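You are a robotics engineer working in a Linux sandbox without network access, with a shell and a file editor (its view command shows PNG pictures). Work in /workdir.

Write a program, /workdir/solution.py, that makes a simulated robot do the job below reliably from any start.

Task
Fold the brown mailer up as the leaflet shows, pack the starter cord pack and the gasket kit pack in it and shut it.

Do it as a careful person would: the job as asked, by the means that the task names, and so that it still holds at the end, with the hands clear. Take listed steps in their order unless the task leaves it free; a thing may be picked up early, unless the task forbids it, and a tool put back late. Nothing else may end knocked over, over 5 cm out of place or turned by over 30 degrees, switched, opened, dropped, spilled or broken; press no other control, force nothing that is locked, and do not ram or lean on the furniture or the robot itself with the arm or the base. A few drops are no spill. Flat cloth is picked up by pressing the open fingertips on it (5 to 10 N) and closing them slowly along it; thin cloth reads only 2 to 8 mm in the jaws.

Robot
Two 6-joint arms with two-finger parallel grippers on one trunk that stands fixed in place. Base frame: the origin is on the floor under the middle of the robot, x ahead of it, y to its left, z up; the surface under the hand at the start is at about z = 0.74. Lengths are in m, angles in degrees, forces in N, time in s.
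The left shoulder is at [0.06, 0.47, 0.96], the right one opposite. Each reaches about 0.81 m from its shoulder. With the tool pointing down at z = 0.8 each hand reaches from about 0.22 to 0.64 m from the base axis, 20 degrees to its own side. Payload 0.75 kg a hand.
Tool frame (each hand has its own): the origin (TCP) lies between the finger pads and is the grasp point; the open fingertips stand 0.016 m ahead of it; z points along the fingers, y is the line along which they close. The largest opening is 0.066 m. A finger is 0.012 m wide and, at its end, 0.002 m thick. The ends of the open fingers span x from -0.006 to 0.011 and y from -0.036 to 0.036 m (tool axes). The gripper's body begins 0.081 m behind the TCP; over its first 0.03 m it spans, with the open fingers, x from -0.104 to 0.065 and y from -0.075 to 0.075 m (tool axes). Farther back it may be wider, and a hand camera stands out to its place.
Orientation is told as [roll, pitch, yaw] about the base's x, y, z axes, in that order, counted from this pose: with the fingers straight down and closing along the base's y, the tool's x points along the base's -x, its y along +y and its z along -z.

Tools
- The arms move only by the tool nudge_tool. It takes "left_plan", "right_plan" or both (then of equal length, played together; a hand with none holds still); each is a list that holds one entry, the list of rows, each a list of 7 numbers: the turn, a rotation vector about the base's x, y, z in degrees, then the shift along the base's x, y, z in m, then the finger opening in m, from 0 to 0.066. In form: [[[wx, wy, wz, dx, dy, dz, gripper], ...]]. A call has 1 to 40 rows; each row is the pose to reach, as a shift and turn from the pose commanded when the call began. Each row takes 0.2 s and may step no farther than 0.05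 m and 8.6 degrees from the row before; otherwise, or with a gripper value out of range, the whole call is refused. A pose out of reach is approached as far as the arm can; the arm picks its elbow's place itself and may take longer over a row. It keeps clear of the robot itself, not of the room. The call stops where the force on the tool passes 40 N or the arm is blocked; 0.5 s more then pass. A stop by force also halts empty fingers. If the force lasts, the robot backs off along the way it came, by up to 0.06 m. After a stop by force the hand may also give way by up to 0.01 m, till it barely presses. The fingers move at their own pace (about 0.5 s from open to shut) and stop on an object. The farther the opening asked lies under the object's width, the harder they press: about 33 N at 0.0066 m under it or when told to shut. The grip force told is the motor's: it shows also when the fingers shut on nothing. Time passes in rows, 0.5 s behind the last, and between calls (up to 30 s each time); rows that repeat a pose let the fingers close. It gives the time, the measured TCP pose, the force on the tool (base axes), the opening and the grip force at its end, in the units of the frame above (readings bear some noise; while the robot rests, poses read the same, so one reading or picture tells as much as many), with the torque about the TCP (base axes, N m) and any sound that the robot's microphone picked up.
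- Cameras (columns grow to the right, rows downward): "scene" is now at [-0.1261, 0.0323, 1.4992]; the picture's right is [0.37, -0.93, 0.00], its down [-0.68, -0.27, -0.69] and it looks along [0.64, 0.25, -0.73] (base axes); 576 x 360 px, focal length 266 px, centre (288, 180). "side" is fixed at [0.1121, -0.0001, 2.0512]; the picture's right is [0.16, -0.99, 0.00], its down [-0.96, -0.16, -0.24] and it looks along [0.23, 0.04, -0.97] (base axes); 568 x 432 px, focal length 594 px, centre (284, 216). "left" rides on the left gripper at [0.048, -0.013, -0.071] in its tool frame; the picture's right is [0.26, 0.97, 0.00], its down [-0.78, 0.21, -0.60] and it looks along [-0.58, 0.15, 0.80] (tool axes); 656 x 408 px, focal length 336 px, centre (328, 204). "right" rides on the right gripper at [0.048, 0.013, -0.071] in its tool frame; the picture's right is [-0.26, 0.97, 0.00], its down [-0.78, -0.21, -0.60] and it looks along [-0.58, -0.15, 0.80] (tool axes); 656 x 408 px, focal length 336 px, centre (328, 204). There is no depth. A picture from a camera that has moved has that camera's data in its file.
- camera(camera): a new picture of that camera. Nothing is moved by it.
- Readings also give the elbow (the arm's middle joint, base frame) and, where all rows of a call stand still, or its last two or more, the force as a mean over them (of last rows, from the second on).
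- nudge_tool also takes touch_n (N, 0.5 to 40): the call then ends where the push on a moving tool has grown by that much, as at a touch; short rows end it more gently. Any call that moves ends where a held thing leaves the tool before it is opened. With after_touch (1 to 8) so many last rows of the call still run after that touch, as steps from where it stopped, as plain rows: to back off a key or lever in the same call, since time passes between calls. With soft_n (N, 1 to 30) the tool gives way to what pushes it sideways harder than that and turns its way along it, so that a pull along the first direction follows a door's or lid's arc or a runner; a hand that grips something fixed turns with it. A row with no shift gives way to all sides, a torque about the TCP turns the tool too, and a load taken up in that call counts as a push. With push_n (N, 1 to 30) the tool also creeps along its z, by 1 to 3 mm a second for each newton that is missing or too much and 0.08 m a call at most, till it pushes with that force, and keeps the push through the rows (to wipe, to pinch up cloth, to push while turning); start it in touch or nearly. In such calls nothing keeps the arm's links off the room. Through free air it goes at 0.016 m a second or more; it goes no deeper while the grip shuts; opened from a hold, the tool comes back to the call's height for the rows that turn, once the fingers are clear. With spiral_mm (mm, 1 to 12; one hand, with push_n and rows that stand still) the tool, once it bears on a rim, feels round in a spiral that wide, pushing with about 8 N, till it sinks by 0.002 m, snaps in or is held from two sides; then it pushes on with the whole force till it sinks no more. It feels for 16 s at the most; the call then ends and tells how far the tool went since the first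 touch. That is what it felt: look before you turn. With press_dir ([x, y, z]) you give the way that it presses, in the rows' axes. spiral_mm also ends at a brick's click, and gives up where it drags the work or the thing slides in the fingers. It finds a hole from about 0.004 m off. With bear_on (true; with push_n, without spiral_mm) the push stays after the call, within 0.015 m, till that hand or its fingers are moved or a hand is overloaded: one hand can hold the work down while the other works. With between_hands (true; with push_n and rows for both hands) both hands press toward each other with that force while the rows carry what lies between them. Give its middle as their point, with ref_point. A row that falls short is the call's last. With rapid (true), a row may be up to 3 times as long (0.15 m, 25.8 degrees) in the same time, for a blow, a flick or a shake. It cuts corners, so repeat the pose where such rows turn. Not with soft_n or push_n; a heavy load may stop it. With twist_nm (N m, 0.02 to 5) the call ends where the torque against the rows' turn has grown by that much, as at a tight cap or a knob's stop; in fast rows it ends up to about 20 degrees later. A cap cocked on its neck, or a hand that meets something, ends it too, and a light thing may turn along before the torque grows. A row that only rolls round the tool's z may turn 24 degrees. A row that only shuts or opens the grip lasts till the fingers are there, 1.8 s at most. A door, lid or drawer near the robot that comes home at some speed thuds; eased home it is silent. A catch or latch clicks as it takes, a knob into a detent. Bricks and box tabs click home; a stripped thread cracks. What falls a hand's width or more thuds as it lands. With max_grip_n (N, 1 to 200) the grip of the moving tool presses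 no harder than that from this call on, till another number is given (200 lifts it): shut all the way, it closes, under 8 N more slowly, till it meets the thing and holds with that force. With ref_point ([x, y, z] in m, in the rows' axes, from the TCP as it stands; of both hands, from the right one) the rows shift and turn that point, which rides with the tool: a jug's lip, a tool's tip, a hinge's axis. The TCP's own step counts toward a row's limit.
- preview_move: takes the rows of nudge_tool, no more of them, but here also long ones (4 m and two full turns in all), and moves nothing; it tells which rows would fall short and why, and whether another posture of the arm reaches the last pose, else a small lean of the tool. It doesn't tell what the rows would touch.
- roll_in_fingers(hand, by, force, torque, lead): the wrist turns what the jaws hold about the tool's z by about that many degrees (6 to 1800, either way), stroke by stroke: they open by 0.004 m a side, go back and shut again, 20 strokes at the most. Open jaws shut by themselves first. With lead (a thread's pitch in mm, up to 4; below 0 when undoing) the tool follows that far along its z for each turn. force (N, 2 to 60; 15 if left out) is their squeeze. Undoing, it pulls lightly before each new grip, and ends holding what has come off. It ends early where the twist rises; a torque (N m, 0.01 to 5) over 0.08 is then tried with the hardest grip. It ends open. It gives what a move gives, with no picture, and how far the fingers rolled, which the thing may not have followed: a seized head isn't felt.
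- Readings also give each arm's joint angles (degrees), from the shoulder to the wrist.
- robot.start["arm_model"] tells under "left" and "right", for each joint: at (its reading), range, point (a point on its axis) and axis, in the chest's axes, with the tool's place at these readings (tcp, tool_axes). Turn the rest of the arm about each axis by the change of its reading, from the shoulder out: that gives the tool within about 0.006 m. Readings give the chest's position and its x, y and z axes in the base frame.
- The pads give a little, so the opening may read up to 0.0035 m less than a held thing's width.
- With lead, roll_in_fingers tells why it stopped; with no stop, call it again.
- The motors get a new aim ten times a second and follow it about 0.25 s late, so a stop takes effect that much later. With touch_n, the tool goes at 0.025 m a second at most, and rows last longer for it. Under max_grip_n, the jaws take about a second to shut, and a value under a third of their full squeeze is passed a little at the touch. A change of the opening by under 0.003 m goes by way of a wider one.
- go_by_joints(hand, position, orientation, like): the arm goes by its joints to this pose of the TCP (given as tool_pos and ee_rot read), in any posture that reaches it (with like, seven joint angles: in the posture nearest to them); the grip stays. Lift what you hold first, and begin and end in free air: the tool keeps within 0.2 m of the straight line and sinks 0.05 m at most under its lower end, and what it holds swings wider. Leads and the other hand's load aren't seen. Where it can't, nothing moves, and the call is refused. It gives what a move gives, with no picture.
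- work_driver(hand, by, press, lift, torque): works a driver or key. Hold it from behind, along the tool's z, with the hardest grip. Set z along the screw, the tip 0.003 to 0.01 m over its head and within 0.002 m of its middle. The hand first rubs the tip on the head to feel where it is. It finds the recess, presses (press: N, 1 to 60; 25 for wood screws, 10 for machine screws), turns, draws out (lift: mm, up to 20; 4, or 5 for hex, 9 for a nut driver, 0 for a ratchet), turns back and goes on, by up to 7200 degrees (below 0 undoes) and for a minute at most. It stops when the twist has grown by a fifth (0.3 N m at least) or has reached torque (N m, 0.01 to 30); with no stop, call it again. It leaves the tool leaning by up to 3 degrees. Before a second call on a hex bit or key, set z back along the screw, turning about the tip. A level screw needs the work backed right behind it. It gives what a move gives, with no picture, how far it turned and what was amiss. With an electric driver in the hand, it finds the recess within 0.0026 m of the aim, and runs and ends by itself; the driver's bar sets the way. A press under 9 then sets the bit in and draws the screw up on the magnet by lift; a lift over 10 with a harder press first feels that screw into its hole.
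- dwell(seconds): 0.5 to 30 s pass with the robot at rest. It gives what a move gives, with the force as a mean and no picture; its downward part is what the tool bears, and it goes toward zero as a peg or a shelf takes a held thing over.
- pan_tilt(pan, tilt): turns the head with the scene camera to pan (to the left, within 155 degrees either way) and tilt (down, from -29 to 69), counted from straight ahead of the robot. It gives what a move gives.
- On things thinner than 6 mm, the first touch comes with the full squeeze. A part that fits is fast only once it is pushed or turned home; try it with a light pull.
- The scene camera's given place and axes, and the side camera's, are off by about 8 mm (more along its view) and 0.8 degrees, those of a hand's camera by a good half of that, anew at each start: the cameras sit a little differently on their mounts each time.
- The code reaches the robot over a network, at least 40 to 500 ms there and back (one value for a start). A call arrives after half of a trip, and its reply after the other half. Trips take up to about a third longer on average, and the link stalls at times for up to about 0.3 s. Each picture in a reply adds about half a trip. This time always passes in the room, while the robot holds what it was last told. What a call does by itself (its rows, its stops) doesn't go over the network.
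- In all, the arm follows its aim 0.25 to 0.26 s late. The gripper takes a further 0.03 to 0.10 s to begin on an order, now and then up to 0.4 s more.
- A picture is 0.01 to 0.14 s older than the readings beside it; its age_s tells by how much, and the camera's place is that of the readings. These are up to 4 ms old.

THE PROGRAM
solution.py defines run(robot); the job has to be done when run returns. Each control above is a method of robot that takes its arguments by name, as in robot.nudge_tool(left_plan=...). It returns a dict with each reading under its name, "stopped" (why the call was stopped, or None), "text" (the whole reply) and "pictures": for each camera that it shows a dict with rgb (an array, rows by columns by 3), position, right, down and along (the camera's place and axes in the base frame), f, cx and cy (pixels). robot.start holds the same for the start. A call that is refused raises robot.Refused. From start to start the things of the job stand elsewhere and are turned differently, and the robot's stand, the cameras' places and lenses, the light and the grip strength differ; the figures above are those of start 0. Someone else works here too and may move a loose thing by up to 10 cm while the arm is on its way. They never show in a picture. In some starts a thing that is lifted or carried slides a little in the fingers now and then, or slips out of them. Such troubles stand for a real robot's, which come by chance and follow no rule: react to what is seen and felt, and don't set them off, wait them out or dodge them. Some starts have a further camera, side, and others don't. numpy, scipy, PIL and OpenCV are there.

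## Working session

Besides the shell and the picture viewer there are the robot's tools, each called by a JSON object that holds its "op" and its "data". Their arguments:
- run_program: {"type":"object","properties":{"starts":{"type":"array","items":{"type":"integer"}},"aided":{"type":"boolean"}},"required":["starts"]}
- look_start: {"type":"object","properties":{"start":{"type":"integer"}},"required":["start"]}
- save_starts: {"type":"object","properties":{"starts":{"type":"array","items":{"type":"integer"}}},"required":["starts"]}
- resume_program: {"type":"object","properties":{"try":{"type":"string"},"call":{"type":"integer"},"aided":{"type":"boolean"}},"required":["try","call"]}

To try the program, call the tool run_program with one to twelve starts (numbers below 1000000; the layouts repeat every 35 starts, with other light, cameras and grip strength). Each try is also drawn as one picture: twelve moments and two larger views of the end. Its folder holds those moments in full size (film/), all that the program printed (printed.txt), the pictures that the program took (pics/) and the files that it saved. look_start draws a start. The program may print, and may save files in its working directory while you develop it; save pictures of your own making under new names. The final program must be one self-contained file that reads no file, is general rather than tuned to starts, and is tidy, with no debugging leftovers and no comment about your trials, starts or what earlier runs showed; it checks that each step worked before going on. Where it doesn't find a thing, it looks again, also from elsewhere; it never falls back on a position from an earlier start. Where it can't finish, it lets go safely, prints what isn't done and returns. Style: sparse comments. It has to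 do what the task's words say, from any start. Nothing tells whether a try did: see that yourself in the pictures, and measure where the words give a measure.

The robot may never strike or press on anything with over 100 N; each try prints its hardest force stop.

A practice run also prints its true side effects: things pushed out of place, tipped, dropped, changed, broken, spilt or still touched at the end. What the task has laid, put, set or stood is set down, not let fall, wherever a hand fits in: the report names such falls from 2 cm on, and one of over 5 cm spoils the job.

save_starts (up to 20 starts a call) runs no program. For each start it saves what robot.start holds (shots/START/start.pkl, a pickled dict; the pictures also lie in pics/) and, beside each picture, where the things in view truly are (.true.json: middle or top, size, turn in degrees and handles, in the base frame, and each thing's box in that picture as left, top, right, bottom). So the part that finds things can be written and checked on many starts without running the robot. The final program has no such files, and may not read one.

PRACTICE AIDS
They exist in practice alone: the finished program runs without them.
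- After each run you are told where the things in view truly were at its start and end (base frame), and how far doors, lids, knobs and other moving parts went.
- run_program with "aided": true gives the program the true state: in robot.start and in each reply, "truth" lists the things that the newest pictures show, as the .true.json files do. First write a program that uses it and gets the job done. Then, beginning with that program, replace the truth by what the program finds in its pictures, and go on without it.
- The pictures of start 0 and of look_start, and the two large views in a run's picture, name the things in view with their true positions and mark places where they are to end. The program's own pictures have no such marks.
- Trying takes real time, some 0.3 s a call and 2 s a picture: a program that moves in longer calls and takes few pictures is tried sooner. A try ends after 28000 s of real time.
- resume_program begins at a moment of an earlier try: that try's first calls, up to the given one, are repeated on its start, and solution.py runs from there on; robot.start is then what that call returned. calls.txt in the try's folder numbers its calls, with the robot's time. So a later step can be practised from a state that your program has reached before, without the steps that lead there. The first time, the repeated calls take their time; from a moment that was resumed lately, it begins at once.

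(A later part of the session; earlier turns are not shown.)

View /tmp/ends.png

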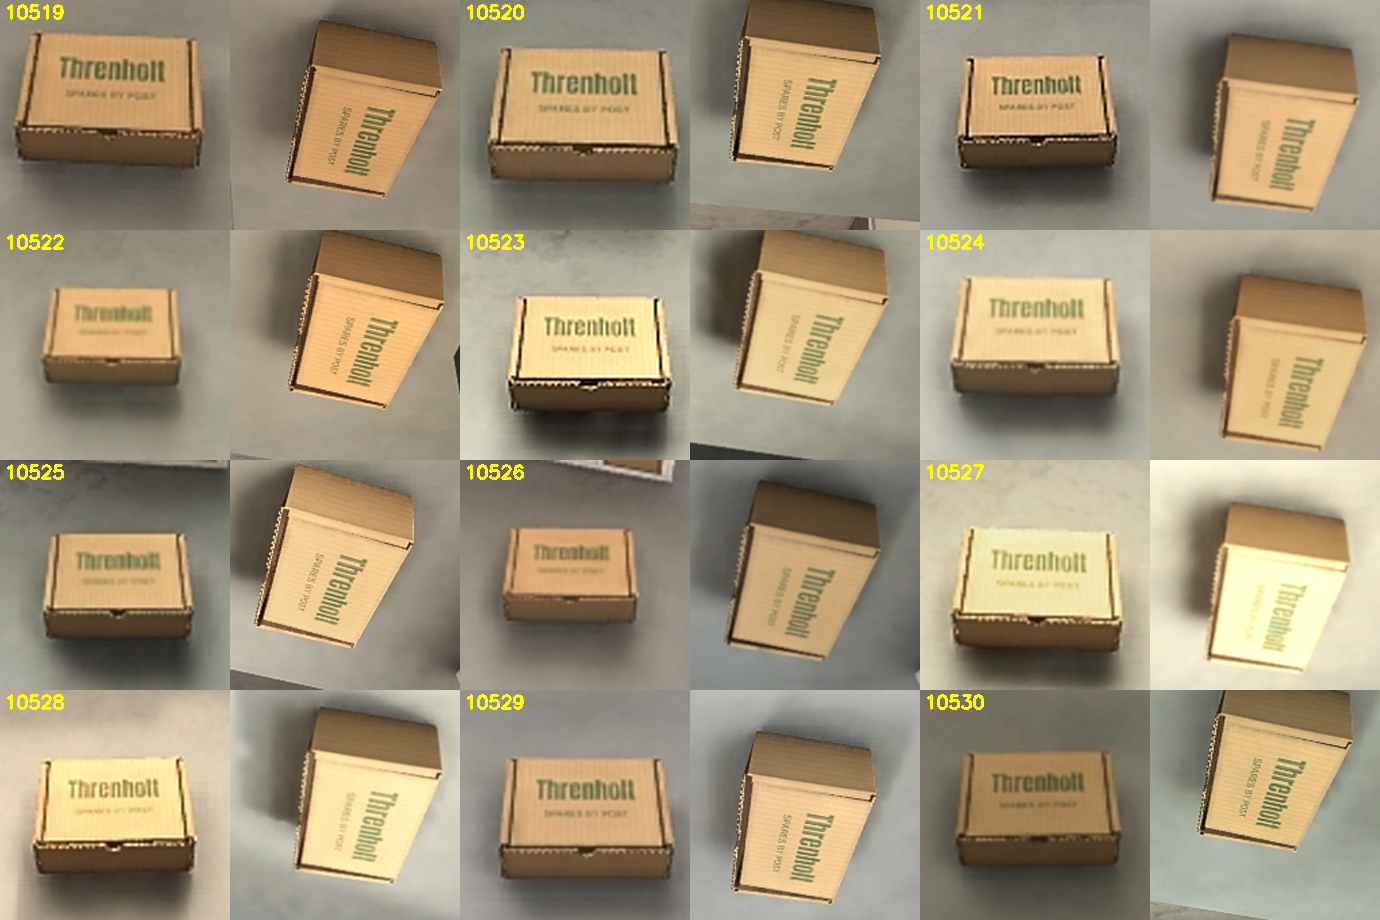

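{"op": "run_program", "data": {"starts": [10502,10504,10507,10509,10511,10515,10517,10531,10532,10533,10534]}}

```text
start 10502: the program ran to its end; ended at 37 s after 35 calls; force stops 0; side effects: none; picture: runs/076_start10502/film.png
truly, at the start (base frame, m): brown mailer middle [0.338, 0.032, 0.741], turned -91.0 degrees; starter cord pack middle [0.521, 0.374, 0.749], turned -152.0 degrees; brown mailer inside top [0.342, 0.032, 0.743], turned -91.0 degrees; gasket kit pack middle [0.534, -0.236, 0.749], turned 174.0 degrees; brown mailer left wall top middle [0.342, 0.191, 0.741], turned to 0.0 degrees (shut 90.0, open 0.0); brown mailer left inner wall middle [0.343, 0.226, 0.741], turned to 0.0 degrees (shut 90.0, open 0.0); brown mailer left outer wall middle [0.341, 0.157, 0.741], turned to -0.0 degrees (shut 90.0, open 0.0); brown mailer left back ear middle [0.427, 0.145, 0.741], turned to 0.0 degrees (shut 90.0, open 0.0); brown mailer left front ear middle [0.254, 0.149, 0.741], turned to -0.0 degrees (shut 90.0, open 0.0); brown mailer left lid wing middle [0.515, 0.133, 0.741], turned to 0.0 degrees (shut 90.0, open 0.0); brown mailer back wall middle [0.426, 0.03, 0.741], turned to -0.0 degrees (shut 90.0, open 0.0); brown mailer front wall middle [0.25, 0.034, 0.741], turned to 0.0 degrees (shut 90.0, open 0.0); brown mailer lid middle [0.513, 0.028, 0.741], turned to -0.0 degrees (shut 90.0, open 0.0); brown mailer tuck flap middle [0.595, 0.026, 0.741], turned to -0.0 degrees (shut 90.0, open 0.0); brown mailer right back ear middle [0.422, -0.085, 0.741], turned to 0.0 degrees (shut 90.0, open 0.0); brown mailer right outer wall middle [0.335, -0.093, 0.741], turned to -0.0 degrees (shut 90.0, open 0.0)
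truly, at the end (base frame, m): brown mailer middle [0.338, 0.032, 0.741], turned -91.0 degrees; starter cord pack middle [0.521, 0.374, 0.749], turned -152.0 degrees; brown mailer inside top [0.342, 0.032, 0.743], turned -91.0 degrees; gasket kit pack middle [0.534, -0.236, 0.749], turned 174.0 degrees; brown mailer left inner wall middle [0.343, 0.226, 0.741], turned to 0.0 degrees (shut 90.0, open 0.0); brown mailer left wall top middle [0.342, 0.191, 0.741], turned to 0.0 degrees (shut 90.0, open 0.0); brown mailer left outer wall middle [0.341, 0.157, 0.741], turned to -0.0 degrees (shut 90.0, open 0.0); brown mailer right inner wall middle [0.334, -0.162, 0.741], turned to 0.0 degrees (shut 90.0, open 0.0); brown mailer left back ear middle [0.427, 0.145, 0.741], turned to 0.0 degrees (shut 90.0, open 0.0); brown mailer left front ear middle [0.254, 0.149, 0.741], turned to -0.0 degrees (shut 90.0, open 0.0); brown mailer right wall top middle [0.334, -0.128, 0.741], turned to 0.0 degrees (shut 90.0, open 0.0); brown mailer right outer wall middle [0.335, -0.093, 0.741], turned to -0.0 degrees (shut 90.0, open 0.0); brown mailer right back ear middle [0.422, -0.085, 0.741], turned to 0.0 degrees (shut 90.0, open 0.0); brown mailer left lid wing middle [0.515, 0.133, 0.741], turned to 0.0 degrees (shut 90.0, open 0.0); brown mailer right front ear middle [0.249, -0.081, 0.741], turned to -0.0 degrees (shut 90.0, open 0.0); brown mailer back wall middle [0.426, 0.03, 0.741], turned to -0.0 degrees (shut 90.0, open 0.0)
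truly, parts that move: brown mailer left wall top turns from 90 (shut) to 0 (open) degrees: 0 at the start, 0 to 0 on the way, 0 at the end; brown mailer left inner wall turns from 90 (shut) to 0 (open) degrees: 0 at the start, 0 to 0 on the way, 0 at the end; brown mailer left outer wall turns from 90 (shut) to 0 (open) degrees: -0 at the start, -0 to -0 on the way, -0 at the end; brown mailer left back ear turns from 90 (shut) to 0 (open) degrees: 0 at the start, 0 to 0 on the way, 0 at the end; brown mailer left front ear turns from 90 (shut) to 0 (open) degrees: -0 at the start, -0 to -0 on the way, -0 at the end; brown mailer left lid wing turns from 90 (shut) to 0 (open) degrees: 0 at the start, 0 to 0 on the way, 0 at the end; brown mailer back wall turns from 90 (shut) to 0 (open) degrees: -0 at the start, -0 to -0 on the way, -0 at the end; brown mailer front wall turns from 90 (shut) to 0 (open) degrees: 0 at the start, 0 to 0 on the way, 0 at the end
Stopped: no flat mailer in sight. Not done: find the mailer, find the packs, raise the front wall, raise the back wall, fold the ears in, square the walls, roll the left side, roll the right side, pack the starter cord, pack the gasket kit, crease the tuck flap, shut the lid.

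start 10504: the program ran to its end; ended at 1207 s after 579 calls; force stops 1, the hardest at 40 N; side effects: none; picture: runs/076_start10504/film.png
truly, at the start (base frame, m): brown mailer middle [0.304, -0.021, 0.741], turned -88.0 degrees; starter cord pack middle [0.364, 0.355, 0.749], turned -8.0 degrees; brown mailer inside top [0.308, -0.021, 0.743], turned -88.0 degrees; gasket kit pack middle [0.498, -0.244, 0.749], turned 27.0 degrees; brown mailer right outer wall middle [0.31, -0.146, 0.741], turned to -0.0 degrees (shut 90.0, open 0.0); brown mailer right back ear middle [0.396, -0.132, 0.741], turned to 0.0 degrees (shut 90.0, open 0.0); brown mailer right wall top middle [0.311, -0.181, 0.741], turned to 0.0 degrees (shut 90.0, open 0.0); brown mailer back wall middle [0.392, -0.017, 0.741], turned to -0.0 degrees (shut 90.0, open 0.0); brown mailer right inner wall middle [0.312, -0.215, 0.741], turned to 0.0 degrees (shut 90.0, open 0.0); brown mailer right front ear middle [0.223, -0.139, 0.741], turned to -0.0 degrees (shut 90.0, open 0.0); brown mailer left wall top middle [0.297, 0.139, 0.741], turned to 0.0 degrees (shut 90.0, open 0.0); brown mailer left outer wall middle [0.299, 0.104, 0.741], turned to -0.0 degrees (shut 90.0, open 0.0); brown mailer left inner wall middle [0.296, 0.173, 0.741], turned to 0.0 degrees (shut 90.0, open 0.0); brown mailer left back ear middle [0.386, 0.098, 0.741], turned to 0.0 degrees (shut 90.0, open 0.0); brown mailer right lid wing middle [0.483, -0.119, 0.741], turned to 0.0 degrees (shut 90.0, open 0.0); brown mailer front wall middle [0.217, -0.025, 0.741], turned to 0.0 degrees (shut 90.0, open 0.0)
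truly, at the end (base frame, m): brown mailer middle [0.387, 0.002, 0.741], turned -90.0 degrees; starter cord pack middle [0.391, 0.035, 0.752], turned -1.0 degrees; brown mailer inside top [0.391, 0.002, 0.743], turned -90.0 degrees; gasket kit pack middle [0.392, -0.03, 0.752], turned 179.0 degrees; brown mailer left wall top middle [0.388, 0.092, 0.805], turned to 79.5 degrees (shut 90.0, open 0.0); brown mailer right wall top middle [0.387, -0.088, 0.805], turned to 80.7 degrees (shut 90.0, open 0.0); brown mailer left front ear middle [0.355, 0.092, 0.773], turned to 89.5 degrees (shut 90.0, open 0.0); brown mailer left outer wall middle [0.388, 0.095, 0.773], turned to 89.6 degrees (shut 90.0, open 0.0); brown mailer right outer wall middle [0.387, -0.092, 0.773], turned to 89.6 degrees (shut 90.0, open 0.0); brown mailer right front ear middle [0.353, -0.088, 0.773], turned to 89.5 degrees (shut 90.0, open 0.0); brown mailer left lid wing middle [0.391, 0.084, 0.779], turned to 89.0 degrees (shut 90.0, open 0.0); brown mailer left inner wall middle [0.388, 0.088, 0.775], turned to 99.7 degrees (shut 90.0, open 0.0); brown mailer right lid wing middle [0.389, -0.081, 0.779], turned to 89.0 degrees (shut 90.0, open 0.0); brown mailer right inner wall middle [0.387, -0.085, 0.775], turned to 98.6 degrees (shut 90.0, open 0.0); brown mailer left back ear middle [0.42, 0.092, 0.772], turned to 89.5 degrees (shut 90.0, open 0.0); brown mailer lid middle [0.389, 0.002, 0.802], turned to 92.8 degrees (shut 90.0, open 0.0)
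truly, parts that move: brown mailer right outer wall turns from 90 (shut) to 0 (open) degrees: -0 at the start, -0 to 90.4 on the way, 89.6 at the end; brown mailer right back ear turns from 90 (shut) to 0 (open) degrees: 0 at the start, -15.8 to 152 on the way, 89.5 at the end; brown mailer right wall top turns from 90 (shut) to 0 (open) degrees: 0 at the start, -0.3 to 96 on the way, 80.7 at the end; brown mailer back wall turns from 90 (shut) to 0 (open) degrees: -0 at the start, -0 to 145.9 on the way, 89.6 at the end; brown mailer right inner wall turns from 90 (shut) to 0 (open) degrees: 0 at the start, -0.1 to 112.1 on the way, 98.6 at the end; brown mailer right front ear turns from 90 (shut) to 0 (open) degrees: -0 at the start, -25.6 to 150.8 on the way, 89.5 at the end; brown mailer left wall top turns from 90 (shut) to 0 (open) degrees: 0 at the start, -1.6 to 92.8 on the way, 79.5 at the end; brown mailer left outer wall turns from 90 (shut) to 0 (open) degrees: -0 at the start, -0 to 90.4 on the way, 89.6 at the end
The mailer is folded, packed and shut.

start 10507: the program ran to its end; ended at 1223 s after 518 calls; force stops 0; side effects: none; picture: runs/076_start10507/film.png
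truly, at the start (base frame, m): brown mailer middle [0.306, 0.092, 0.741], turned -128.0 degrees; starter cord pack middle [0.517, 0.406, 0.749], turned 175.0 degrees; brown mailer inside top [0.309, 0.09, 0.743], turned -128.0 degrees; gasket kit pack middle [0.45, -0.306, 0.749], turned 166.0 degrees; brown mailer left inner wall middle [0.426, 0.244, 0.741], turned to 0.0 degrees (shut 90.0, open 0.0); brown mailer left wall top middle [0.405, 0.217, 0.741], turned to 0.0 degrees (shut 90.0, open 0.0); brown mailer left front ear middle [0.309, 0.236, 0.741], turned to -0.0 degrees (shut 90.0, open 0.0); brown mailer left outer wall middle [0.384, 0.19, 0.741], turned to -0.0 degrees (shut 90.0, open 0.0); brown mailer left back ear middle [0.445, 0.128, 0.741], turned to 0.0 degrees (shut 90.0, open 0.0); brown mailer front wall middle [0.237, 0.146, 0.741], turned to 0.0 degrees (shut 90.0, open 0.0); brown mailer right lid wing middle [0.378, -0.099, 0.741], turned to 0.0 degrees (shut 90.0, open 0.0); brown mailer right back ear middle [0.302, -0.052, 0.741], turned to 0.0 degrees (shut 90.0, open 0.0); brown mailer lid middle [0.443, -0.016, 0.741], turned to -0.0 degrees (shut 90.0, open 0.0); brown mailer back wall middle [0.375, 0.037, 0.741], turned to -0.0 degrees (shut 90.0, open 0.0); brown mailer right outer wall middle [0.228, -0.006, 0.741], turned to -0.0 degrees (shut 90.0, open 0.0); brown mailer right wall top middle [0.207, -0.033, 0.741], turned to 0.0 degrees (shut 90.0, open 0.0)
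truly, at the end (base frame, m): brown mailer middle [0.397, 0.002, 0.741], turned -89.0 degrees; starter cord pack middle [0.399, 0.035, 0.752], turned 2.0 degrees; brown mailer inside top [0.401, 0.002, 0.743], turned -89.0 degrees; gasket kit pack middle [0.402, -0.032, 0.752], turned -179.0 degrees; brown mailer right wall top middle [0.398, -0.089, 0.805], turned to 79.9 degrees (shut 90.0, open 0.0); brown mailer left wall top middle [0.396, 0.092, 0.805], turned to 79.6 degrees (shut 90.0, open 0.0); brown mailer right front ear middle [0.365, -0.089, 0.773], turned to 89.5 degrees (shut 90.0, open 0.0); brown mailer right outer wall middle [0.398, -0.092, 0.773], turned to 89.6 degrees (shut 90.0, open 0.0); brown mailer left front ear middle [0.362, 0.091, 0.773], turned to 89.5 degrees (shut 90.0, open 0.0); brown mailer left outer wall middle [0.396, 0.095, 0.773], turned to 89.6 degrees (shut 90.0, open 0.0); brown mailer right lid wing middle [0.401, -0.081, 0.779], turned to 89.0 degrees (shut 90.0, open 0.0); brown mailer right inner wall middle [0.398, -0.085, 0.775], turned to 99.3 degrees (shut 90.0, open 0.0); brown mailer left lid wing middle [0.398, 0.084, 0.779], turned to 89.0 degrees (shut 90.0, open 0.0); brown mailer left inner wall middle [0.396, 0.088, 0.775], turned to 99.6 degrees (shut 90.0, open 0.0); brown mailer right back ear middle [0.43, -0.088, 0.772], turned to 89.5 degrees (shut 90.0, open 0.0); brown mailer left back ear middle [0.427, 0.092, 0.772], turned to 89.5 degrees (shut 90.0, open 0.0)
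truly, parts that move: brown mailer left inner wall turns from 90 (shut) to 0 (open) degrees: 0 at the start, -0.1 to 112 on the way, 99.6 at the end; brown mailer left wall top turns from 90 (shut) to 0 (open) degrees: 0 at the start, -1 to 96.8 on the way, 79.6 at the end; brown mailer left front ear turns from 90 (shut) to 0 (open) degrees: -0 at the start, -25.4 to 151.9 on the way, 89.5 at the end; brown mailer left outer wall turns from 90 (shut) to 0 (open) degrees: -0 at the start, -0.1 to 90.3 on the way, 89.6 at the end; brown mailer left back ear turns from 90 (shut) to 0 (open) degrees: 0 at the start, -22.2 to 155.6 on the way, 89.5 at the end; brown mailer front wall turns from 90 (shut) to 0 (open) degrees: 0 at the start, 0 to 145.2 on the way, 86.1 at the end; brown mailer right lid wing turns from 90 (shut) to 0 (open) degrees: 0 at the start, 0 to 100.8 on the way, 89 at the end; brown mailer right back ear turns from 90 (shut) to 0 (open) degrees: 0 at the start, -25.5 to 152.7 on the way, 89.5 at the end
The mailer is folded, packed and shut.

start 10509: the program ran to its end; ended at 1099 s after 551 calls; force stops 0; side effects: none; picture: runs/076_start10509/film.png
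truly, at the start (base frame, m): brown mailer middle [0.301, 0.116, 0.741], turned -123.0 degrees; starter cord pack middle [0.53, 0.222, 0.749], turned 137.0 degrees; brown mailer inside top [0.304, 0.114, 0.743], turned -123.0 degrees; gasket kit pack middle [0.335, -0.16, 0.749], turned 153.0 degrees; brown mailer right back ear middle [0.312, -0.028, 0.741], turned to 0.0 degrees (shut 90.0, open 0.0); brown mailer right lid wing middle [0.392, -0.067, 0.741], turned to 0.0 degrees (shut 90.0, open 0.0); brown mailer back wall middle [0.375, 0.068, 0.741], turned to -0.0 degrees (shut 90.0, open 0.0); brown mailer lid middle [0.448, 0.022, 0.741], turned to -0.0 degrees (shut 90.0, open 0.0); brown mailer right outer wall middle [0.234, 0.01, 0.741], turned to -0.0 degrees (shut 90.0, open 0.0); brown mailer right wall top middle [0.215, -0.019, 0.741], turned to 0.0 degrees (shut 90.0, open 0.0); brown mailer right inner wall middle [0.197, -0.048, 0.741], turned to 0.0 degrees (shut 90.0, open 0.0); brown mailer tuck flap middle [0.518, -0.023, 0.741], turned to -0.0 degrees (shut 90.0, open 0.0); brown mailer right front ear middle [0.166, 0.066, 0.741], turned to -0.0 degrees (shut 90.0, open 0.0); brown mailer left inner wall middle [0.405, 0.279, 0.741], turned to 0.0 degrees (shut 90.0, open 0.0); brown mailer left lid wing middle [0.505, 0.11, 0.741], turned to 0.0 degrees (shut 90.0, open 0.0); brown mailer left wall top middle [0.387, 0.251, 0.741], turned to 0.0 degrees (shut 90.0, open 0.0)
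truly, at the end (base frame, m): brown mailer middle [0.391, 0.005, 0.741], turned -90.0 degrees; starter cord pack middle [0.39, 0.039, 0.752], turned 0.0 degrees; brown mailer inside top [0.395, 0.005, 0.743], turned -90.0 degrees; gasket kit pack middle [0.393, -0.026, 0.752], turned -180.0 degrees; brown mailer left wall top middle [0.39, 0.095, 0.805], turned to 80.2 degrees (shut 90.0, open 0.0); brown mailer right wall top middle [0.391, -0.085, 0.805], turned to 80.7 degrees (shut 90.0, open 0.0); brown mailer left front ear middle [0.356, 0.095, 0.773], turned to 89.5 degrees (shut 90.0, open 0.0); brown mailer left outer wall middle [0.39, 0.099, 0.773], turned to 89.6 degrees (shut 90.0, open 0.0); brown mailer left lid wing middle [0.393, 0.087, 0.779], turned to 89.0 degrees (shut 90.0, open 0.0); brown mailer left inner wall middle [0.39, 0.091, 0.775], turned to 99.0 degrees (shut 90.0, open 0.0); brown mailer right front ear middle [0.358, -0.085, 0.773], turned to 89.5 degrees (shut 90.0, open 0.0); brown mailer right outer wall middle [0.391, -0.089, 0.773], turned to 89.6 degrees (shut 90.0, open 0.0); brown mailer left back ear middle [0.422, 0.095, 0.772], turned to 89.5 degrees (shut 90.0, open 0.0); brown mailer right lid wing middle [0.394, -0.077, 0.779], turned to 89.0 degrees (shut 90.0, open 0.0); brown mailer right inner wall middle [0.391, -0.081, 0.775], turned to 98.6 degrees (shut 90.0, open 0.0); brown mailer right back ear middle [0.423, -0.085, 0.772], turned to 89.5 degrees (shut 90.0, open 0.0)
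truly, parts that move: brown mailer right back ear turns from 90 (shut) to 0 (open) degrees: 0 at the start, -26.1 to 154.8 on the way, 89.5 at the end; brown mailer right lid wing turns from 90 (shut) to 0 (open) degrees: 0 at the start, -0.2 to 95.4 on the way, 89 at the end; brown mailer back wall turns from 90 (shut) to 0 (open) degrees: -0 at the start, -0 to 145.9 on the way, 89.6 at the end; brown mailer lid turns from 90 (shut) to 0 (open) degrees: -0 at the start, -1.4 to 92.9 on the way, 92.8 at the end; brown mailer right outer wall turns from 90 (shut) to 0 (open) degrees: -0 at the start, -0 to 90.4 on the way, 89.6 at the end; brown mailer right wall top turns from 90 (shut) to 0 (open) degrees: 0 at the start, -0.2 to 97.3 on the way, 80.7 at the end; brown mailer right inner wall turns from 90 (shut) to 0 (open) degrees: 0 at the start, -0.3 to 110.1 on the way, 98.6 at the end; brown mailer tuck flap turns from 90 (shut) to 0 (open) degrees: -0 at the start, -0 to 104.8 on the way, 86.5 at the end
The mailer is folded, packed and shut.

start 10511: the program ran to its end; ended at 1305 s after 559 calls; force stops 0; side effects: none; picture: runs/076_start10511/film.png
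truly, at the start (base frame, m): brown mailer middle [0.375, 0.126, 0.741], turned -129.0 degrees; starter cord pack middle [0.436, 0.475, 0.749], turned 180.0 degrees; brown mailer inside top [0.378, 0.124, 0.743], turned -129.0 degrees; gasket kit pack middle [0.459, -0.276, 0.749], turned -50.0 degrees; brown mailer right inner wall middle [0.252, -0.024, 0.741], turned to 0.0 degrees (shut 90.0, open 0.0); brown mailer right wall top middle [0.274, 0.003, 0.741], turned to 0.0 degrees (shut 90.0, open 0.0); brown mailer right outer wall middle [0.296, 0.03, 0.741], turned to -0.0 degrees (shut 90.0, open 0.0); brown mailer right back ear middle [0.37, -0.017, 0.741], turned to 0.0 degrees (shut 90.0, open 0.0); brown mailer left front ear middle [0.381, 0.27, 0.741], turned to -0.0 degrees (shut 90.0, open 0.0); brown mailer right front ear middle [0.236, 0.092, 0.741], turned to -0.0 degrees (shut 90.0, open 0.0); brown mailer left inner wall middle [0.498, 0.277, 0.741], turned to 0.0 degrees (shut 90.0, open 0.0); brown mailer right lid wing middle [0.444, -0.066, 0.741], turned to 0.0 degrees (shut 90.0, open 0.0); brown mailer left wall top middle [0.477, 0.25, 0.741], turned to 0.0 degrees (shut 90.0, open 0.0); brown mailer left outer wall middle [0.455, 0.223, 0.741], turned to -0.0 degrees (shut 90.0, open 0.0); brown mailer back wall middle [0.444, 0.071, 0.741], turned to -0.0 degrees (shut 90.0, open 0.0); brown mailer front wall middle [0.308, 0.182, 0.741], turned to 0.0 degrees (shut 90.0, open 0.0)
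truly, at the end (base frame, m): brown mailer middle [0.396, 0.003, 0.741], turned -90.0 degrees; starter cord pack middle [0.399, 0.036, 0.752], turned -1.0 degrees; brown mailer inside top [0.4, 0.003, 0.743], turned -90.0 degrees; gasket kit pack middle [0.4, -0.028, 0.752], turned -1.0 degrees; brown mailer left wall top middle [0.396, 0.093, 0.805], turned to 79.5 degrees (shut 90.0, open 0.0); brown mailer right wall top middle [0.395, -0.087, 0.805], turned to 80.1 degrees (shut 90.0, open 0.0); brown mailer left front ear middle [0.363, 0.094, 0.773], turned to 89.5 degrees (shut 90.0, open 0.0); brown mailer left outer wall middle [0.396, 0.097, 0.773], turned to 89.6 degrees (shut 90.0, open 0.0); brown mailer left lid wing middle [0.399, 0.086, 0.779], turned to 89.1 degrees (shut 90.0, open 0.0); brown mailer left inner wall middle [0.396, 0.09, 0.775], turned to 99.7 degrees (shut 90.0, open 0.0); brown mailer right front ear middle [0.361, -0.087, 0.773], turned to 89.5 degrees (shut 90.0, open 0.0); brown mailer right outer wall middle [0.395, -0.09, 0.773], turned to 89.6 degrees (shut 90.0, open 0.0); brown mailer right lid wing middle [0.397, -0.079, 0.779], turned to 89.0 degrees (shut 90.0, open 0.0); brown mailer right inner wall middle [0.395, -0.083, 0.775], turned to 99.2 degrees (shut 90.0, open 0.0); brown mailer left back ear middle [0.428, 0.093, 0.772], turned to 89.5 degrees (shut 90.0, open 0.0); brown mailer right back ear middle [0.426, -0.087, 0.772], turned to 89.5 degrees (shut 90.0, open 0.0)
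truly, parts that move: brown mailer right inner wall turns from 90 (shut) to 0 (open) degrees: 0 at the start, 0 to 107.3 on the way, 99.2 at the end; brown mailer right wall top turns from 90 (shut) to 0 (open) degrees: 0 at the start, 0 to 90.8 on the way, 80.1 at the end; brown mailer right outer wall turns from 90 (shut) to 0 (open) degrees: -0 at the start, -0.1 to 90.4 on the way, 89.6 at the end; brown mailer right back ear turns from 90 (shut) to 0 (open) degrees: 0 at the start, -21.4 to 153.2 on the way, 89.5 at the end; brown mailer left front ear turns from 90 (shut) to 0 (open) degrees: -0 at the start, -24.9 to 151.2 on the way, 89.5 at the end; brown mailer right front ear turns from 90 (shut) to 0 (open) degrees: -0 at the start, -18.4 to 152.3 on the way, 89.5 at the end; brown mailer left inner wall turns from 90 (shut) to 0 (open) degrees: 0 at the start, -0.1 to 108.3 on the way, 99.7 at the end; brown mailer right lid wing turns from 90 (shut) to 0 (open) degrees: 0 at the start, -2.4 to 96.8 on the way, 89 at the end
The mailer is folded, packed and shut.

start 10515: the program ran to its end; ended at 1043 s after 514 calls; force stops 2, the hardest at 40 N; side effects: none; picture: runs/076_start10515/film.png
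truly, at the start (base frame, m): brown mailer middle [0.295, 0.172, 0.741], turned -102.0 degrees; starter cord pack middle [0.456, 0.436, 0.749], turned -151.0 degrees; brown mailer inside top [0.299, 0.171, 0.743], turned -102.0 degrees; gasket kit pack middle [0.466, -0.096, 0.749], turned 82.0 degrees; brown mailer right inner wall middle [0.254, -0.018, 0.741], turned to 0.0 degrees (shut 90.0, open 0.0); brown mailer right wall top middle [0.262, 0.015, 0.741], turned to 0.0 degrees (shut 90.0, open 0.0); brown mailer left inner wall middle [0.335, 0.362, 0.741], turned to 0.0 degrees (shut 90.0, open 0.0); brown mailer left wall top middle [0.328, 0.328, 0.741], turned to 0.0 degrees (shut 90.0, open 0.0); brown mailer right outer wall middle [0.269, 0.05, 0.741], turned to -0.0 degrees (shut 90.0, open 0.0); brown mailer left outer wall middle [0.321, 0.294, 0.741], turned to -0.0 degrees (shut 90.0, open 0.0); brown mailer right back ear middle [0.356, 0.041, 0.741], turned to 0.0 degrees (shut 90.0, open 0.0); brown mailer left back ear middle [0.403, 0.266, 0.741], turned to 0.0 degrees (shut 90.0, open 0.0); brown mailer left front ear middle [0.234, 0.302, 0.741], turned to -0.0 degrees (shut 90.0, open 0.0); brown mailer right front ear middle [0.186, 0.077, 0.741], turned to -0.0 degrees (shut 90.0, open 0.0); brown mailer right lid wing middle [0.444, 0.032, 0.741], turned to 0.0 degrees (shut 90.0, open 0.0); brown mailer left lid wing middle [0.488, 0.238, 0.741], turned to 0.0 degrees (shut 90.0, open 0.0)
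truly, at the end (base frame, m): brown mailer middle [0.393, 0.001, 0.741], turned -91.0 degrees; starter cord pack middle [0.396, 0.034, 0.752], turned 179.0 degrees; gasket kit pack middle [0.397, -0.031, 0.752], turned 179.0 degrees; brown mailer left wall top middle [0.395, 0.091, 0.805], turned to 80.2 degrees (shut 90.0, open 0.0); brown mailer right wall top middle [0.391, -0.09, 0.805], turned to 79.9 degrees (shut 90.0, open 0.0); brown mailer left front ear middle [0.361, 0.091, 0.773], turned to 89.5 degrees (shut 90.0, open 0.0); brown mailer left outer wall middle [0.395, 0.094, 0.773], turned to 89.6 degrees (shut 90.0, open 0.0); brown mailer left lid wing middle [0.397, 0.083, 0.779], turned to 89.0 degrees (shut 90.0, open 0.0); brown mailer left inner wall middle [0.395, 0.087, 0.775], turned to 99.1 degrees (shut 90.0, open 0.0); brown mailer right front ear middle [0.358, -0.089, 0.773], turned to 89.5 degrees (shut 90.0, open 0.0); brown mailer right outer wall middle [0.391, -0.093, 0.773], turned to 89.6 degrees (shut 90.0, open 0.0); brown mailer right lid wing middle [0.394, -0.082, 0.779], turned to 89.0 degrees (shut 90.0, open 0.0); brown mailer right inner wall middle [0.391, -0.086, 0.775], turned to 99.3 degrees (shut 90.0, open 0.0); brown mailer left back ear middle [0.426, 0.09, 0.772], turned to 89.5 degrees (shut 90.0, open 0.0); brown mailer lid middle [0.395, 0.001, 0.802], turned to 92.3 degrees (shut 90.0, open 0.0); brown mailer front wall middle [0.335, 0.002, 0.773], turned to 86.2 degrees (shut 90.0, open 0.0)
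truly, parts that move: brown mailer right inner wall turns from 90 (shut) to 0 (open) degrees: 0 at the start, -0.1 to 110.5 on the way, 99.3 at the end; brown mailer right wall top turns from 90 (shut) to 0 (open) degrees: 0 at the start, 0 to 94.9 on the way, 79.9 at the end; brown mailer left inner wall turns from 90 (shut) to 0 (open) degrees: 0 at the start, 0 to 111 on the way, 99.1 at the end; brown mailer left wall top turns from 90 (shut) to 0 (open) degrees: 0 at the start, -0.3 to 95.4 on the way, 80.2 at the end; brown mailer right outer wall turns from 90 (shut) to 0 (open) degrees: -0 at the start, -0 to 90.4 on the way, 89.6 at the end; brown mailer left outer wall turns from 90 (shut) to 0 (open) degrees: -0 at the start, -0 to 90.4 on the way, 89.6 at the end; brown mailer right back ear turns from 90 (shut) to 0 (open) degrees: 0 at the start, -22.7 to 152.4 on the way, 89.5 at the end; brown mailer left back ear turns from 90 (shut) to 0 (open) degrees: 0 at the start, -18.9 to 155.9 on the way, 89.5 at the end
The mailer is folded, packed and shut.

start 10517: the program ran to its end; ended at 1069 s after 543 calls; force stops 0; side effects: none; picture: runs/076_start10517/film.png
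truly, at the start (base frame, m): brown mailer middle [0.292, -0.048, 0.741], turned -87.0 degrees; starter cord pack middle [0.353, 0.34, 0.749], turned 175.0 degrees; brown mailer inside top [0.296, -0.048, 0.743], turned -87.0 degrees; gasket kit pack middle [0.443, -0.237, 0.749], turned -179.0 degrees; brown mailer left back ear middle [0.372, 0.072, 0.741], turned to 0.0 degrees (shut 90.0, open 0.0); brown mailer left lid wing middle [0.461, 0.067, 0.741], turned to 0.0 degrees (shut 90.0, open 0.0); brown mailer left wall top middle [0.283, 0.112, 0.741], turned to 0.0 degrees (shut 90.0, open 0.0); brown mailer left outer wall middle [0.285, 0.077, 0.741], turned to -0.0 degrees (shut 90.0, open 0.0); brown mailer left inner wall middle [0.281, 0.146, 0.741], turned to 0.0 degrees (shut 90.0, open 0.0); brown mailer right back ear middle [0.385, -0.158, 0.741], turned to 0.0 degrees (shut 90.0, open 0.0); brown mailer right wall top middle [0.301, -0.207, 0.741], turned to 0.0 degrees (shut 90.0, open 0.0); brown mailer right outer wall middle [0.299, -0.173, 0.741], turned to -0.0 degrees (shut 90.0, open 0.0); brown mailer right inner wall middle [0.303, -0.242, 0.741], turned to 0.0 degrees (shut 90.0, open 0.0); brown mailer back wall middle [0.38, -0.043, 0.741], turned to -0.0 degrees (shut 90.0, open 0.0); brown mailer lid middle [0.466, -0.038, 0.741], turned to -0.0 degrees (shut 90.0, open 0.0); brown mailer right lid wing middle [0.473, -0.143, 0.741], turned to 0.0 degrees (shut 90.0, open 0.0)
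truly, at the end (base frame, m): brown mailer middle [0.394, 0.003, 0.741], turned -92.0 degrees; starter cord pack middle [0.399, 0.036, 0.752], turned 178.0 degrees; brown mailer inside top [0.398, 0.003, 0.743], turned -92.0 degrees; gasket kit pack middle [0.398, -0.028, 0.752], turned 178.0 degrees; brown mailer left wall top middle [0.397, 0.093, 0.805], turned to 80.3 degrees (shut 90.0, open 0.0); brown mailer right wall top middle [0.391, -0.087, 0.805], turned to 79.9 degrees (shut 90.0, open 0.0); brown mailer left front ear middle [0.364, 0.095, 0.773], turned to 89.5 degrees (shut 90.0, open 0.0); brown mailer left outer wall middle [0.397, 0.097, 0.773], turned to 89.6 degrees (shut 90.0, open 0.0); brown mailer left lid wing middle [0.4, 0.086, 0.779], turned to 89.0 degrees (shut 90.0, open 0.0); brown mailer right outer wall middle [0.391, -0.09, 0.773], turned to 89.6 degrees (shut 90.0, open 0.0); brown mailer right front ear middle [0.357, -0.086, 0.773], turned to 89.5 degrees (shut 90.0, open 0.0); brown mailer left inner wall middle [0.397, 0.09, 0.775], turned to 98.9 degrees (shut 90.0, open 0.0); brown mailer right lid wing middle [0.394, -0.079, 0.779], turned to 89.0 degrees (shut 90.0, open 0.0); brown mailer right inner wall middle [0.391, -0.083, 0.775], turned to 99.3 degrees (shut 90.0, open 0.0); brown mailer left back ear middle [0.429, 0.092, 0.772], turned to 89.5 degrees (shut 90.0, open 0.0); brown mailer right back ear middle [0.423, -0.088, 0.772], turned to 89.5 degrees (shut 90.0, open 0.0)
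truly, parts that move: brown mailer left back ear turns from 90 (shut) to 0 (open) degrees: 0 at the start, -25.1 to 156 on the way, 89.5 at the end; brown mailer left lid wing turns from 90 (shut) to 0 (open) degrees: 0 at the start, 0 to 100.1 on the way, 89 at the end; brown mailer left wall top turns from 90 (shut) to 0 (open) degrees: 0 at the start, -1.6 to 97.3 on the way, 80.3 at the end; brown mailer left outer wall turns from 90 (shut) to 0 (open) degrees: -0 at the start, -0 to 90 on the way, 89.6 at the end; brown mailer left inner wall turns from 90 (shut) to 0 (open) degrees: 0 at the start, 0 to 110.1 on the way, 98.9 at the end; brown mailer right back ear turns from 90 (shut) to 0 (open) degrees: 0 at the start, -21.4 to 153.8 on the way, 89.5 at the end; brown mailer right wall top turns from 90 (shut) to 0 (open) degrees: 0 at the start, -1.2 to 97 on the way, 79.9 at the end; brown mailer right outer wall turns from 90 (shut) to 0 (open) degrees: -0 at the start, -0 to 90.4 on the way, 89.6 at the end
The mailer is folded, packed and shut.

start 10531: the program ran to its end; ended at 1104 s after 558 calls; force stops 3, the hardest at 40 N; side effects: none; picture: runs/076_start10531/film.png
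truly, at the start (base frame, m): brown mailer middle [0.253, 0.016, 0.741], turned -73.0 degrees; starter cord pack middle [0.307, 0.353, 0.749], turned -42.0 degrees; brown mailer inside top [0.257, 0.018, 0.743], turned -73.0 degrees; gasket kit pack middle [0.477, -0.286, 0.749], turned 38.0 degrees; brown mailer left lid wing middle [0.39, 0.167, 0.741], turned to 0.0 degrees (shut 90.0, open 0.0); brown mailer left back ear middle [0.303, 0.151, 0.741], turned to 0.0 degrees (shut 90.0, open 0.0); brown mailer right outer wall middle [0.289, -0.103, 0.741], turned to -0.0 degrees (shut 90.0, open 0.0); brown mailer right back ear middle [0.369, -0.069, 0.741], turned to 0.0 degrees (shut 90.0, open 0.0); brown mailer right wall top middle [0.299, -0.137, 0.741], turned to 0.0 degrees (shut 90.0, open 0.0); brown mailer right inner wall middle [0.309, -0.17, 0.741], turned to 0.0 degrees (shut 90.0, open 0.0); brown mailer right front ear middle [0.203, -0.119, 0.741], turned to -0.0 degrees (shut 90.0, open 0.0); brown mailer right lid wing middle [0.451, -0.034, 0.741], turned to 0.0 degrees (shut 90.0, open 0.0); brown mailer left wall top middle [0.207, 0.17, 0.741], turned to 0.0 degrees (shut 90.0, open 0.0); brown mailer left inner wall middle [0.197, 0.202, 0.741], turned to 0.0 degrees (shut 90.0, open 0.0); brown mailer left outer wall middle [0.217, 0.136, 0.741], turned to -0.0 degrees (shut 90.0, open 0.0); brown mailer back wall middle [0.338, 0.042, 0.741], turned to -0.0 degrees (shut 90.0, open 0.0)
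truly, at the end (base frame, m): brown mailer middle [0.392, 0.007, 0.741], turned -94.0 degrees; starter cord pack middle [0.399, 0.041, 0.752], turned 177.0 degrees; gasket kit pack middle [0.395, -0.025, 0.752], turned 176.0 degrees; brown mailer left wall top middle [0.398, 0.097, 0.805], turned to 80.0 degrees (shut 90.0, open 0.0); brown mailer right wall top middle [0.386, -0.083, 0.805], turned to 80.4 degrees (shut 90.0, open 0.0); brown mailer left front ear middle [0.365, 0.099, 0.773], turned to 89.5 degrees (shut 90.0, open 0.0); brown mailer left outer wall middle [0.398, 0.1, 0.773], turned to 89.6 degrees (shut 90.0, open 0.0); brown mailer left lid wing middle [0.401, 0.089, 0.779], turned to 89.0 degrees (shut 90.0, open 0.0); brown mailer left inner wall middle [0.398, 0.093, 0.775], turned to 99.2 degrees (shut 90.0, open 0.0); brown mailer right outer wall middle [0.386, -0.086, 0.773], turned to 89.6 degrees (shut 90.0, open 0.0); brown mailer right front ear middle [0.353, -0.081, 0.773], turned to 89.5 degrees (shut 90.0, open 0.0); brown mailer right inner wall middle [0.387, -0.079, 0.775], turned to 98.9 degrees (shut 90.0, open 0.0); brown mailer right back ear middle [0.418, -0.085, 0.772], turned to 89.5 degrees (shut 90.0, open 0.0); brown mailer left back ear middle [0.43, 0.095, 0.772], turned to 89.5 degrees (shut 90.0, open 0.0); brown mailer lid middle [0.395, 0.007, 0.802], turned to 93.6 degrees (shut 90.0, open 0.0); brown mailer front wall middle [0.334, 0.011, 0.773], turned to 85.8 degrees (shut 90.0, open 0.0)
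truly, parts that move: brown mailer left lid wing turns from 90 (shut) to 0 (open) degrees: 0 at the start, 0 to 100.3 on the way, 89 at the end; brown mailer left back ear turns from 90 (shut) to 0 (open) degrees: 0 at the start, -24.7 to 153.1 on the way, 89.5 at the end; brown mailer right outer wall turns from 90 (shut) to 0 (open) degrees: -0 at the start, -0 to 90.4 on the way, 89.6 at the end; brown mailer right back ear turns from 90 (shut) to 0 (open) degrees: 0 at the start, -21.6 to 153.2 on the way, 89.5 at the end; brown mailer right wall top turns from 90 (shut) to 0 (open) degrees: 0 at the start, -0.1 to 97.1 on the way, 80.4 at the end; brown mailer right inner wall turns from 90 (shut) to 0 (open) degrees: 0 at the start, -0.2 to 111.6 on the way, 98.9 at the end; brown mailer right front ear turns from 90 (shut) to 0 (open) degrees: -0 at the start, -24.9 to 152.5 on the way, 89.5 at the end; brown mailer right lid wing turns from 90 (shut) to 0 (open) degrees: 0 at the start, 0 to 94.7 on the way, 89 at the end
Trying again: the left hand was stopped
The mailer is folded, packed and shut.

start 10532: the program ran to its end; ended at 1079 s after 541 calls; force stops 0; side effects: none; picture: runs/076_start10532/film.png
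truly, at the start (base frame, m): brown mailer middle [0.381, -0.068, 0.741], turned -107.0 degrees; starter cord pack middle [0.585, 0.338, 0.749], turned -153.0 degrees; brown mailer inside top [0.385, -0.069, 0.743], turned -107.0 degrees; gasket kit pack middle [0.435, -0.305, 0.749], turned 108.0 degrees; brown mailer left front ear middle [0.331, 0.068, 0.741], turned to -0.0 degrees (shut 90.0, open 0.0); brown mailer left inner wall middle [0.437, 0.118, 0.741], turned to 0.0 degrees (shut 90.0, open 0.0); brown mailer left wall top middle [0.427, 0.086, 0.741], turned to 0.0 degrees (shut 90.0, open 0.0); brown mailer left outer wall middle [0.417, 0.052, 0.741], turned to -0.0 degrees (shut 90.0, open 0.0); brown mailer right outer wall middle [0.345, -0.187, 0.741], turned to -0.0 degrees (shut 90.0, open 0.0); brown mailer right front ear middle [0.265, -0.153, 0.741], turned to -0.0 degrees (shut 90.0, open 0.0); brown mailer right wall top middle [0.335, -0.221, 0.741], turned to 0.0 degrees (shut 90.0, open 0.0); brown mailer front wall middle [0.297, -0.042, 0.741], turned to 0.0 degrees (shut 90.0, open 0.0); brown mailer right inner wall middle [0.325, -0.253, 0.741], turned to 0.0 degrees (shut 90.0, open 0.0); brown mailer right back ear middle [0.431, -0.203, 0.741], turned to 0.0 degrees (shut 90.0, open 0.0); brown mailer left back ear middle [0.497, 0.018, 0.741], turned to 0.0 degrees (shut 90.0, open 0.0); brown mailer back wall middle [0.465, -0.093, 0.741], turned to -0.0 degrees (shut 90.0, open 0.0)
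truly, at the end (base frame, m): brown mailer middle [0.395, 0.003, 0.741], turned -92.0 degrees; starter cord pack middle [0.401, 0.038, 0.752], turned 178.0 degrees; brown mailer inside top [0.399, 0.003, 0.743], turned -92.0 degrees; gasket kit pack middle [0.399, -0.028, 0.752], turned 177.0 degrees; brown mailer left wall top middle [0.399, 0.093, 0.805], turned to 78.8 degrees (shut 90.0, open 0.0); brown mailer right wall top middle [0.392, -0.087, 0.805], turned to 79.6 degrees (shut 90.0, open 0.0); brown mailer left front ear middle [0.365, 0.095, 0.773], turned to 89.5 degrees (shut 90.0, open 0.0); brown mailer left outer wall middle [0.399, 0.097, 0.773], turned to 89.6 degrees (shut 90.0, open 0.0); brown mailer left inner wall middle [0.399, 0.09, 0.775], turned to 100.4 degrees (shut 90.0, open 0.0); brown mailer left lid wing middle [0.403, 0.085, 0.779], turned to 89.0 degrees (shut 90.0, open 0.0); brown mailer right outer wall middle [0.392, -0.09, 0.773], turned to 89.6 degrees (shut 90.0, open 0.0); brown mailer right front ear middle [0.358, -0.085, 0.773], turned to 89.5 degrees (shut 90.0, open 0.0); brown mailer right lid wing middle [0.397, -0.079, 0.779], turned to 89.0 degrees (shut 90.0, open 0.0); brown mailer right inner wall middle [0.392, -0.083, 0.775], turned to 99.6 degrees (shut 90.0, open 0.0); brown mailer left back ear middle [0.431, 0.092, 0.773], turned to 89.5 degrees (shut 90.0, open 0.0); brown mailer right back ear middle [0.425, -0.088, 0.773], turned to 89.5 degrees (shut 90.0, open 0.0)
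truly, parts that move: brown mailer left front ear turns from 90 (shut) to 0 (open) degrees: -0 at the start, -24.3 to 150.7 on the way, 89.5 at the end; brown mailer left inner wall turns from 90 (shut) to 0 (open) degrees: 0 at the start, -0.1 to 109.9 on the way, 100.4 at the end; brown mailer left wall top turns from 90 (shut) to 0 (open) degrees: 0 at the start, -0.2 to 90.6 on the way, 78.8 at the end; brown mailer left outer wall turns from 90 (shut) to 0 (open) degrees: -0 at the start, -0 to 90.3 on the way, 89.6 at the end; brown mailer right outer wall turns from 90 (shut) to 0 (open) degrees: -0 at the start, -0.2 to 90.2 on the way, 89.6 at the end; brown mailer right front ear turns from 90 (shut) to 0 (open) degrees: -0 at the start, -17.4 to 152.4 on the way, 89.5 at the end; brown mailer right wall top turns from 90 (shut) to 0 (open) degrees: 0 at the start, -0.1 to 90.8 on the way, 79.6 at the end; brown mailer front wall turns from 90 (shut) to 0 (open) degrees: 0 at the start, 0 to 144.2 on the way, 85.7 at the end
The mailer is folded, packed and shut.

start 10533: the program ran to its end; ended at 1072 s after 561 calls; force stops 0; side effects: none; picture: runs/076_start10533/film.png
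truly, at the start (base frame, m): brown mailer middle [0.333, 0.052, 0.741], turned -79.0 degrees; starter cord pack middle [0.436, 0.429, 0.749], turned 34.0 degrees; brown mailer inside top [0.337, 0.053, 0.743], turned -79.0 degrees; gasket kit pack middle [0.45, -0.214, 0.749], turned -136.0 degrees; brown mailer right outer wall middle [0.357, -0.07, 0.741], turned to -0.0 degrees (shut 90.0, open 0.0); brown mailer right wall top middle [0.364, -0.105, 0.741], turned to 0.0 degrees (shut 90.0, open 0.0); brown mailer right inner wall middle [0.37, -0.138, 0.741], turned to 0.0 degrees (shut 90.0, open 0.0); brown mailer right front ear middle [0.27, -0.077, 0.741], turned to -0.0 degrees (shut 90.0, open 0.0); brown mailer right back ear middle [0.44, -0.044, 0.741], turned to 0.0 degrees (shut 90.0, open 0.0); brown mailer front wall middle [0.247, 0.035, 0.741], turned to 0.0 degrees (shut 90.0, open 0.0); brown mailer back wall middle [0.419, 0.069, 0.741], turned to -0.0 degrees (shut 90.0, open 0.0); brown mailer right lid wing middle [0.525, -0.017, 0.741], turned to 0.0 degrees (shut 90.0, open 0.0); brown mailer lid middle [0.504, 0.086, 0.741], turned to -0.0 degrees (shut 90.0, open 0.0); brown mailer left back ear middle [0.396, 0.182, 0.741], turned to 0.0 degrees (shut 90.0, open 0.0); brown mailer left lid wing middle [0.484, 0.189, 0.741], turned to 0.0 degrees (shut 90.0, open 0.0); brown mailer left inner wall middle [0.295, 0.243, 0.741], turned to 0.0 degrees (shut 90.0, open 0.0)
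truly, at the end (base frame, m): brown mailer middle [0.39, -0.001, 0.741], turned -89.0 degrees; starter cord pack middle [0.392, 0.035, 0.752], turned 1.0 degrees; gasket kit pack middle [0.395, -0.03, 0.752], turned 1.0 degrees; brown mailer right wall top middle [0.391, -0.091, 0.805], turned to 79.8 degrees (shut 90.0, open 0.0); brown mailer left wall top middle [0.389, 0.09, 0.805], turned to 80.3 degrees (shut 90.0, open 0.0); brown mailer right front ear middle [0.358, -0.091, 0.773], turned to 89.5 degrees (shut 90.0, open 0.0); brown mailer right outer wall middle [0.391, -0.094, 0.773], turned to 89.6 degrees (shut 90.0, open 0.0); brown mailer right lid wing middle [0.393, -0.083, 0.779], turned to 89.0 degrees (shut 90.0, open 0.0); brown mailer right inner wall middle [0.391, -0.087, 0.775], turned to 99.5 degrees (shut 90.0, open 0.0); brown mailer left front ear middle [0.356, 0.089, 0.773], turned to 89.5 degrees (shut 90.0, open 0.0); brown mailer left outer wall middle [0.389, 0.093, 0.773], turned to 89.6 degrees (shut 90.0, open 0.0); brown mailer left lid wing middle [0.391, 0.082, 0.779], turned to 89.0 degrees (shut 90.0, open 0.0); brown mailer left inner wall middle [0.389, 0.086, 0.775], turned to 99.0 degrees (shut 90.0, open 0.0); brown mailer right back ear middle [0.423, -0.09, 0.772], turned to 89.5 degrees (shut 90.0, open 0.0); brown mailer left back ear middle [0.42, 0.09, 0.772], turned to 89.5 degrees (shut 90.0, open 0.0); brown mailer lid middle [0.392, -0.001, 0.802], turned to 92.2 degrees (shut 90.0, open 0.0)
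truly, parts that move: brown mailer right outer wall turns from 90 (shut) to 0 (open) degrees: -0 at the start, -0.1 to 90.4 on the way, 89.6 at the end; brown mailer right wall top turns from 90 (shut) to 0 (open) degrees: 0 at the start, -1.3 to 96.5 on the way, 79.8 at the end; brown mailer right inner wall turns from 90 (shut) to 0 (open) degrees: 0 at the start, -0.2 to 107.9 on the way, 99.5 at the end; brown mailer right front ear turns from 90 (shut) to 0 (open) degrees: -0 at the start, -25.9 to 151.1 on the way, 89.5 at the end; brown mailer right back ear turns from 90 (shut) to 0 (open) degrees: 0 at the start, -21.8 to 154.2 on the way, 89.5 at the end; brown mailer front wall turns from 90 (shut) to 0 (open) degrees: 0 at the start, 0 to 145.5 on the way, 86.3 at the end; brown mailer back wall turns from 90 (shut) to 0 (open) degrees: -0 at the start, -0 to 145.6 on the way, 90.2 at the end; brown mailer right lid wing turns from 90 (shut) to 0 (open) degrees: 0 at the start, 0 to 101.5 on the way, 89 at the end
The mailer is folded, packed and shut.

start 10534: the program ran to its end; ended at 1177 s after 567 calls; force stops 0; side effects: none; picture: runs/076_start10534/film.png
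truly, at the start (base frame, m): brown mailer middle [0.282, 0.046, 0.741], turned -113.0 degrees; starter cord pack middle [0.517, 0.321, 0.749], turned -3.0 degrees; brown mailer inside top [0.286, 0.044, 0.743], turned -113.0 degrees; gasket kit pack middle [0.509, -0.209, 0.749], turned 61.0 degrees; brown mailer right back ear middle [0.318, -0.094, 0.741], turned to 0.0 degrees (shut 90.0, open 0.0); brown mailer right lid wing middle [0.403, -0.119, 0.741], turned to 0.0 degrees (shut 90.0, open 0.0); brown mailer back wall middle [0.364, 0.012, 0.741], turned to -0.0 degrees (shut 90.0, open 0.0); brown mailer right outer wall middle [0.234, -0.07, 0.741], turned to -0.0 degrees (shut 90.0, open 0.0); brown mailer lid middle [0.443, -0.022, 0.741], turned to -0.0 degrees (shut 90.0, open 0.0); brown mailer right wall top middle [0.221, -0.102, 0.741], turned to 0.0 degrees (shut 90.0, open 0.0); brown mailer right inner wall middle [0.208, -0.134, 0.741], turned to 0.0 degrees (shut 90.0, open 0.0); brown mailer left outer wall middle [0.33, 0.161, 0.741], turned to -0.0 degrees (shut 90.0, open 0.0); brown mailer left wall top middle [0.344, 0.193, 0.741], turned to 0.0 degrees (shut 90.0, open 0.0); brown mailer tuck flap middle [0.52, -0.053, 0.741], turned to -0.0 degrees (shut 90.0, open 0.0); brown mailer left inner wall middle [0.357, 0.225, 0.741], turned to 0.0 degrees (shut 90.0, open 0.0); brown mailer left front ear middle [0.246, 0.185, 0.741], turned to -0.0 degrees (shut 90.0, open 0.0)
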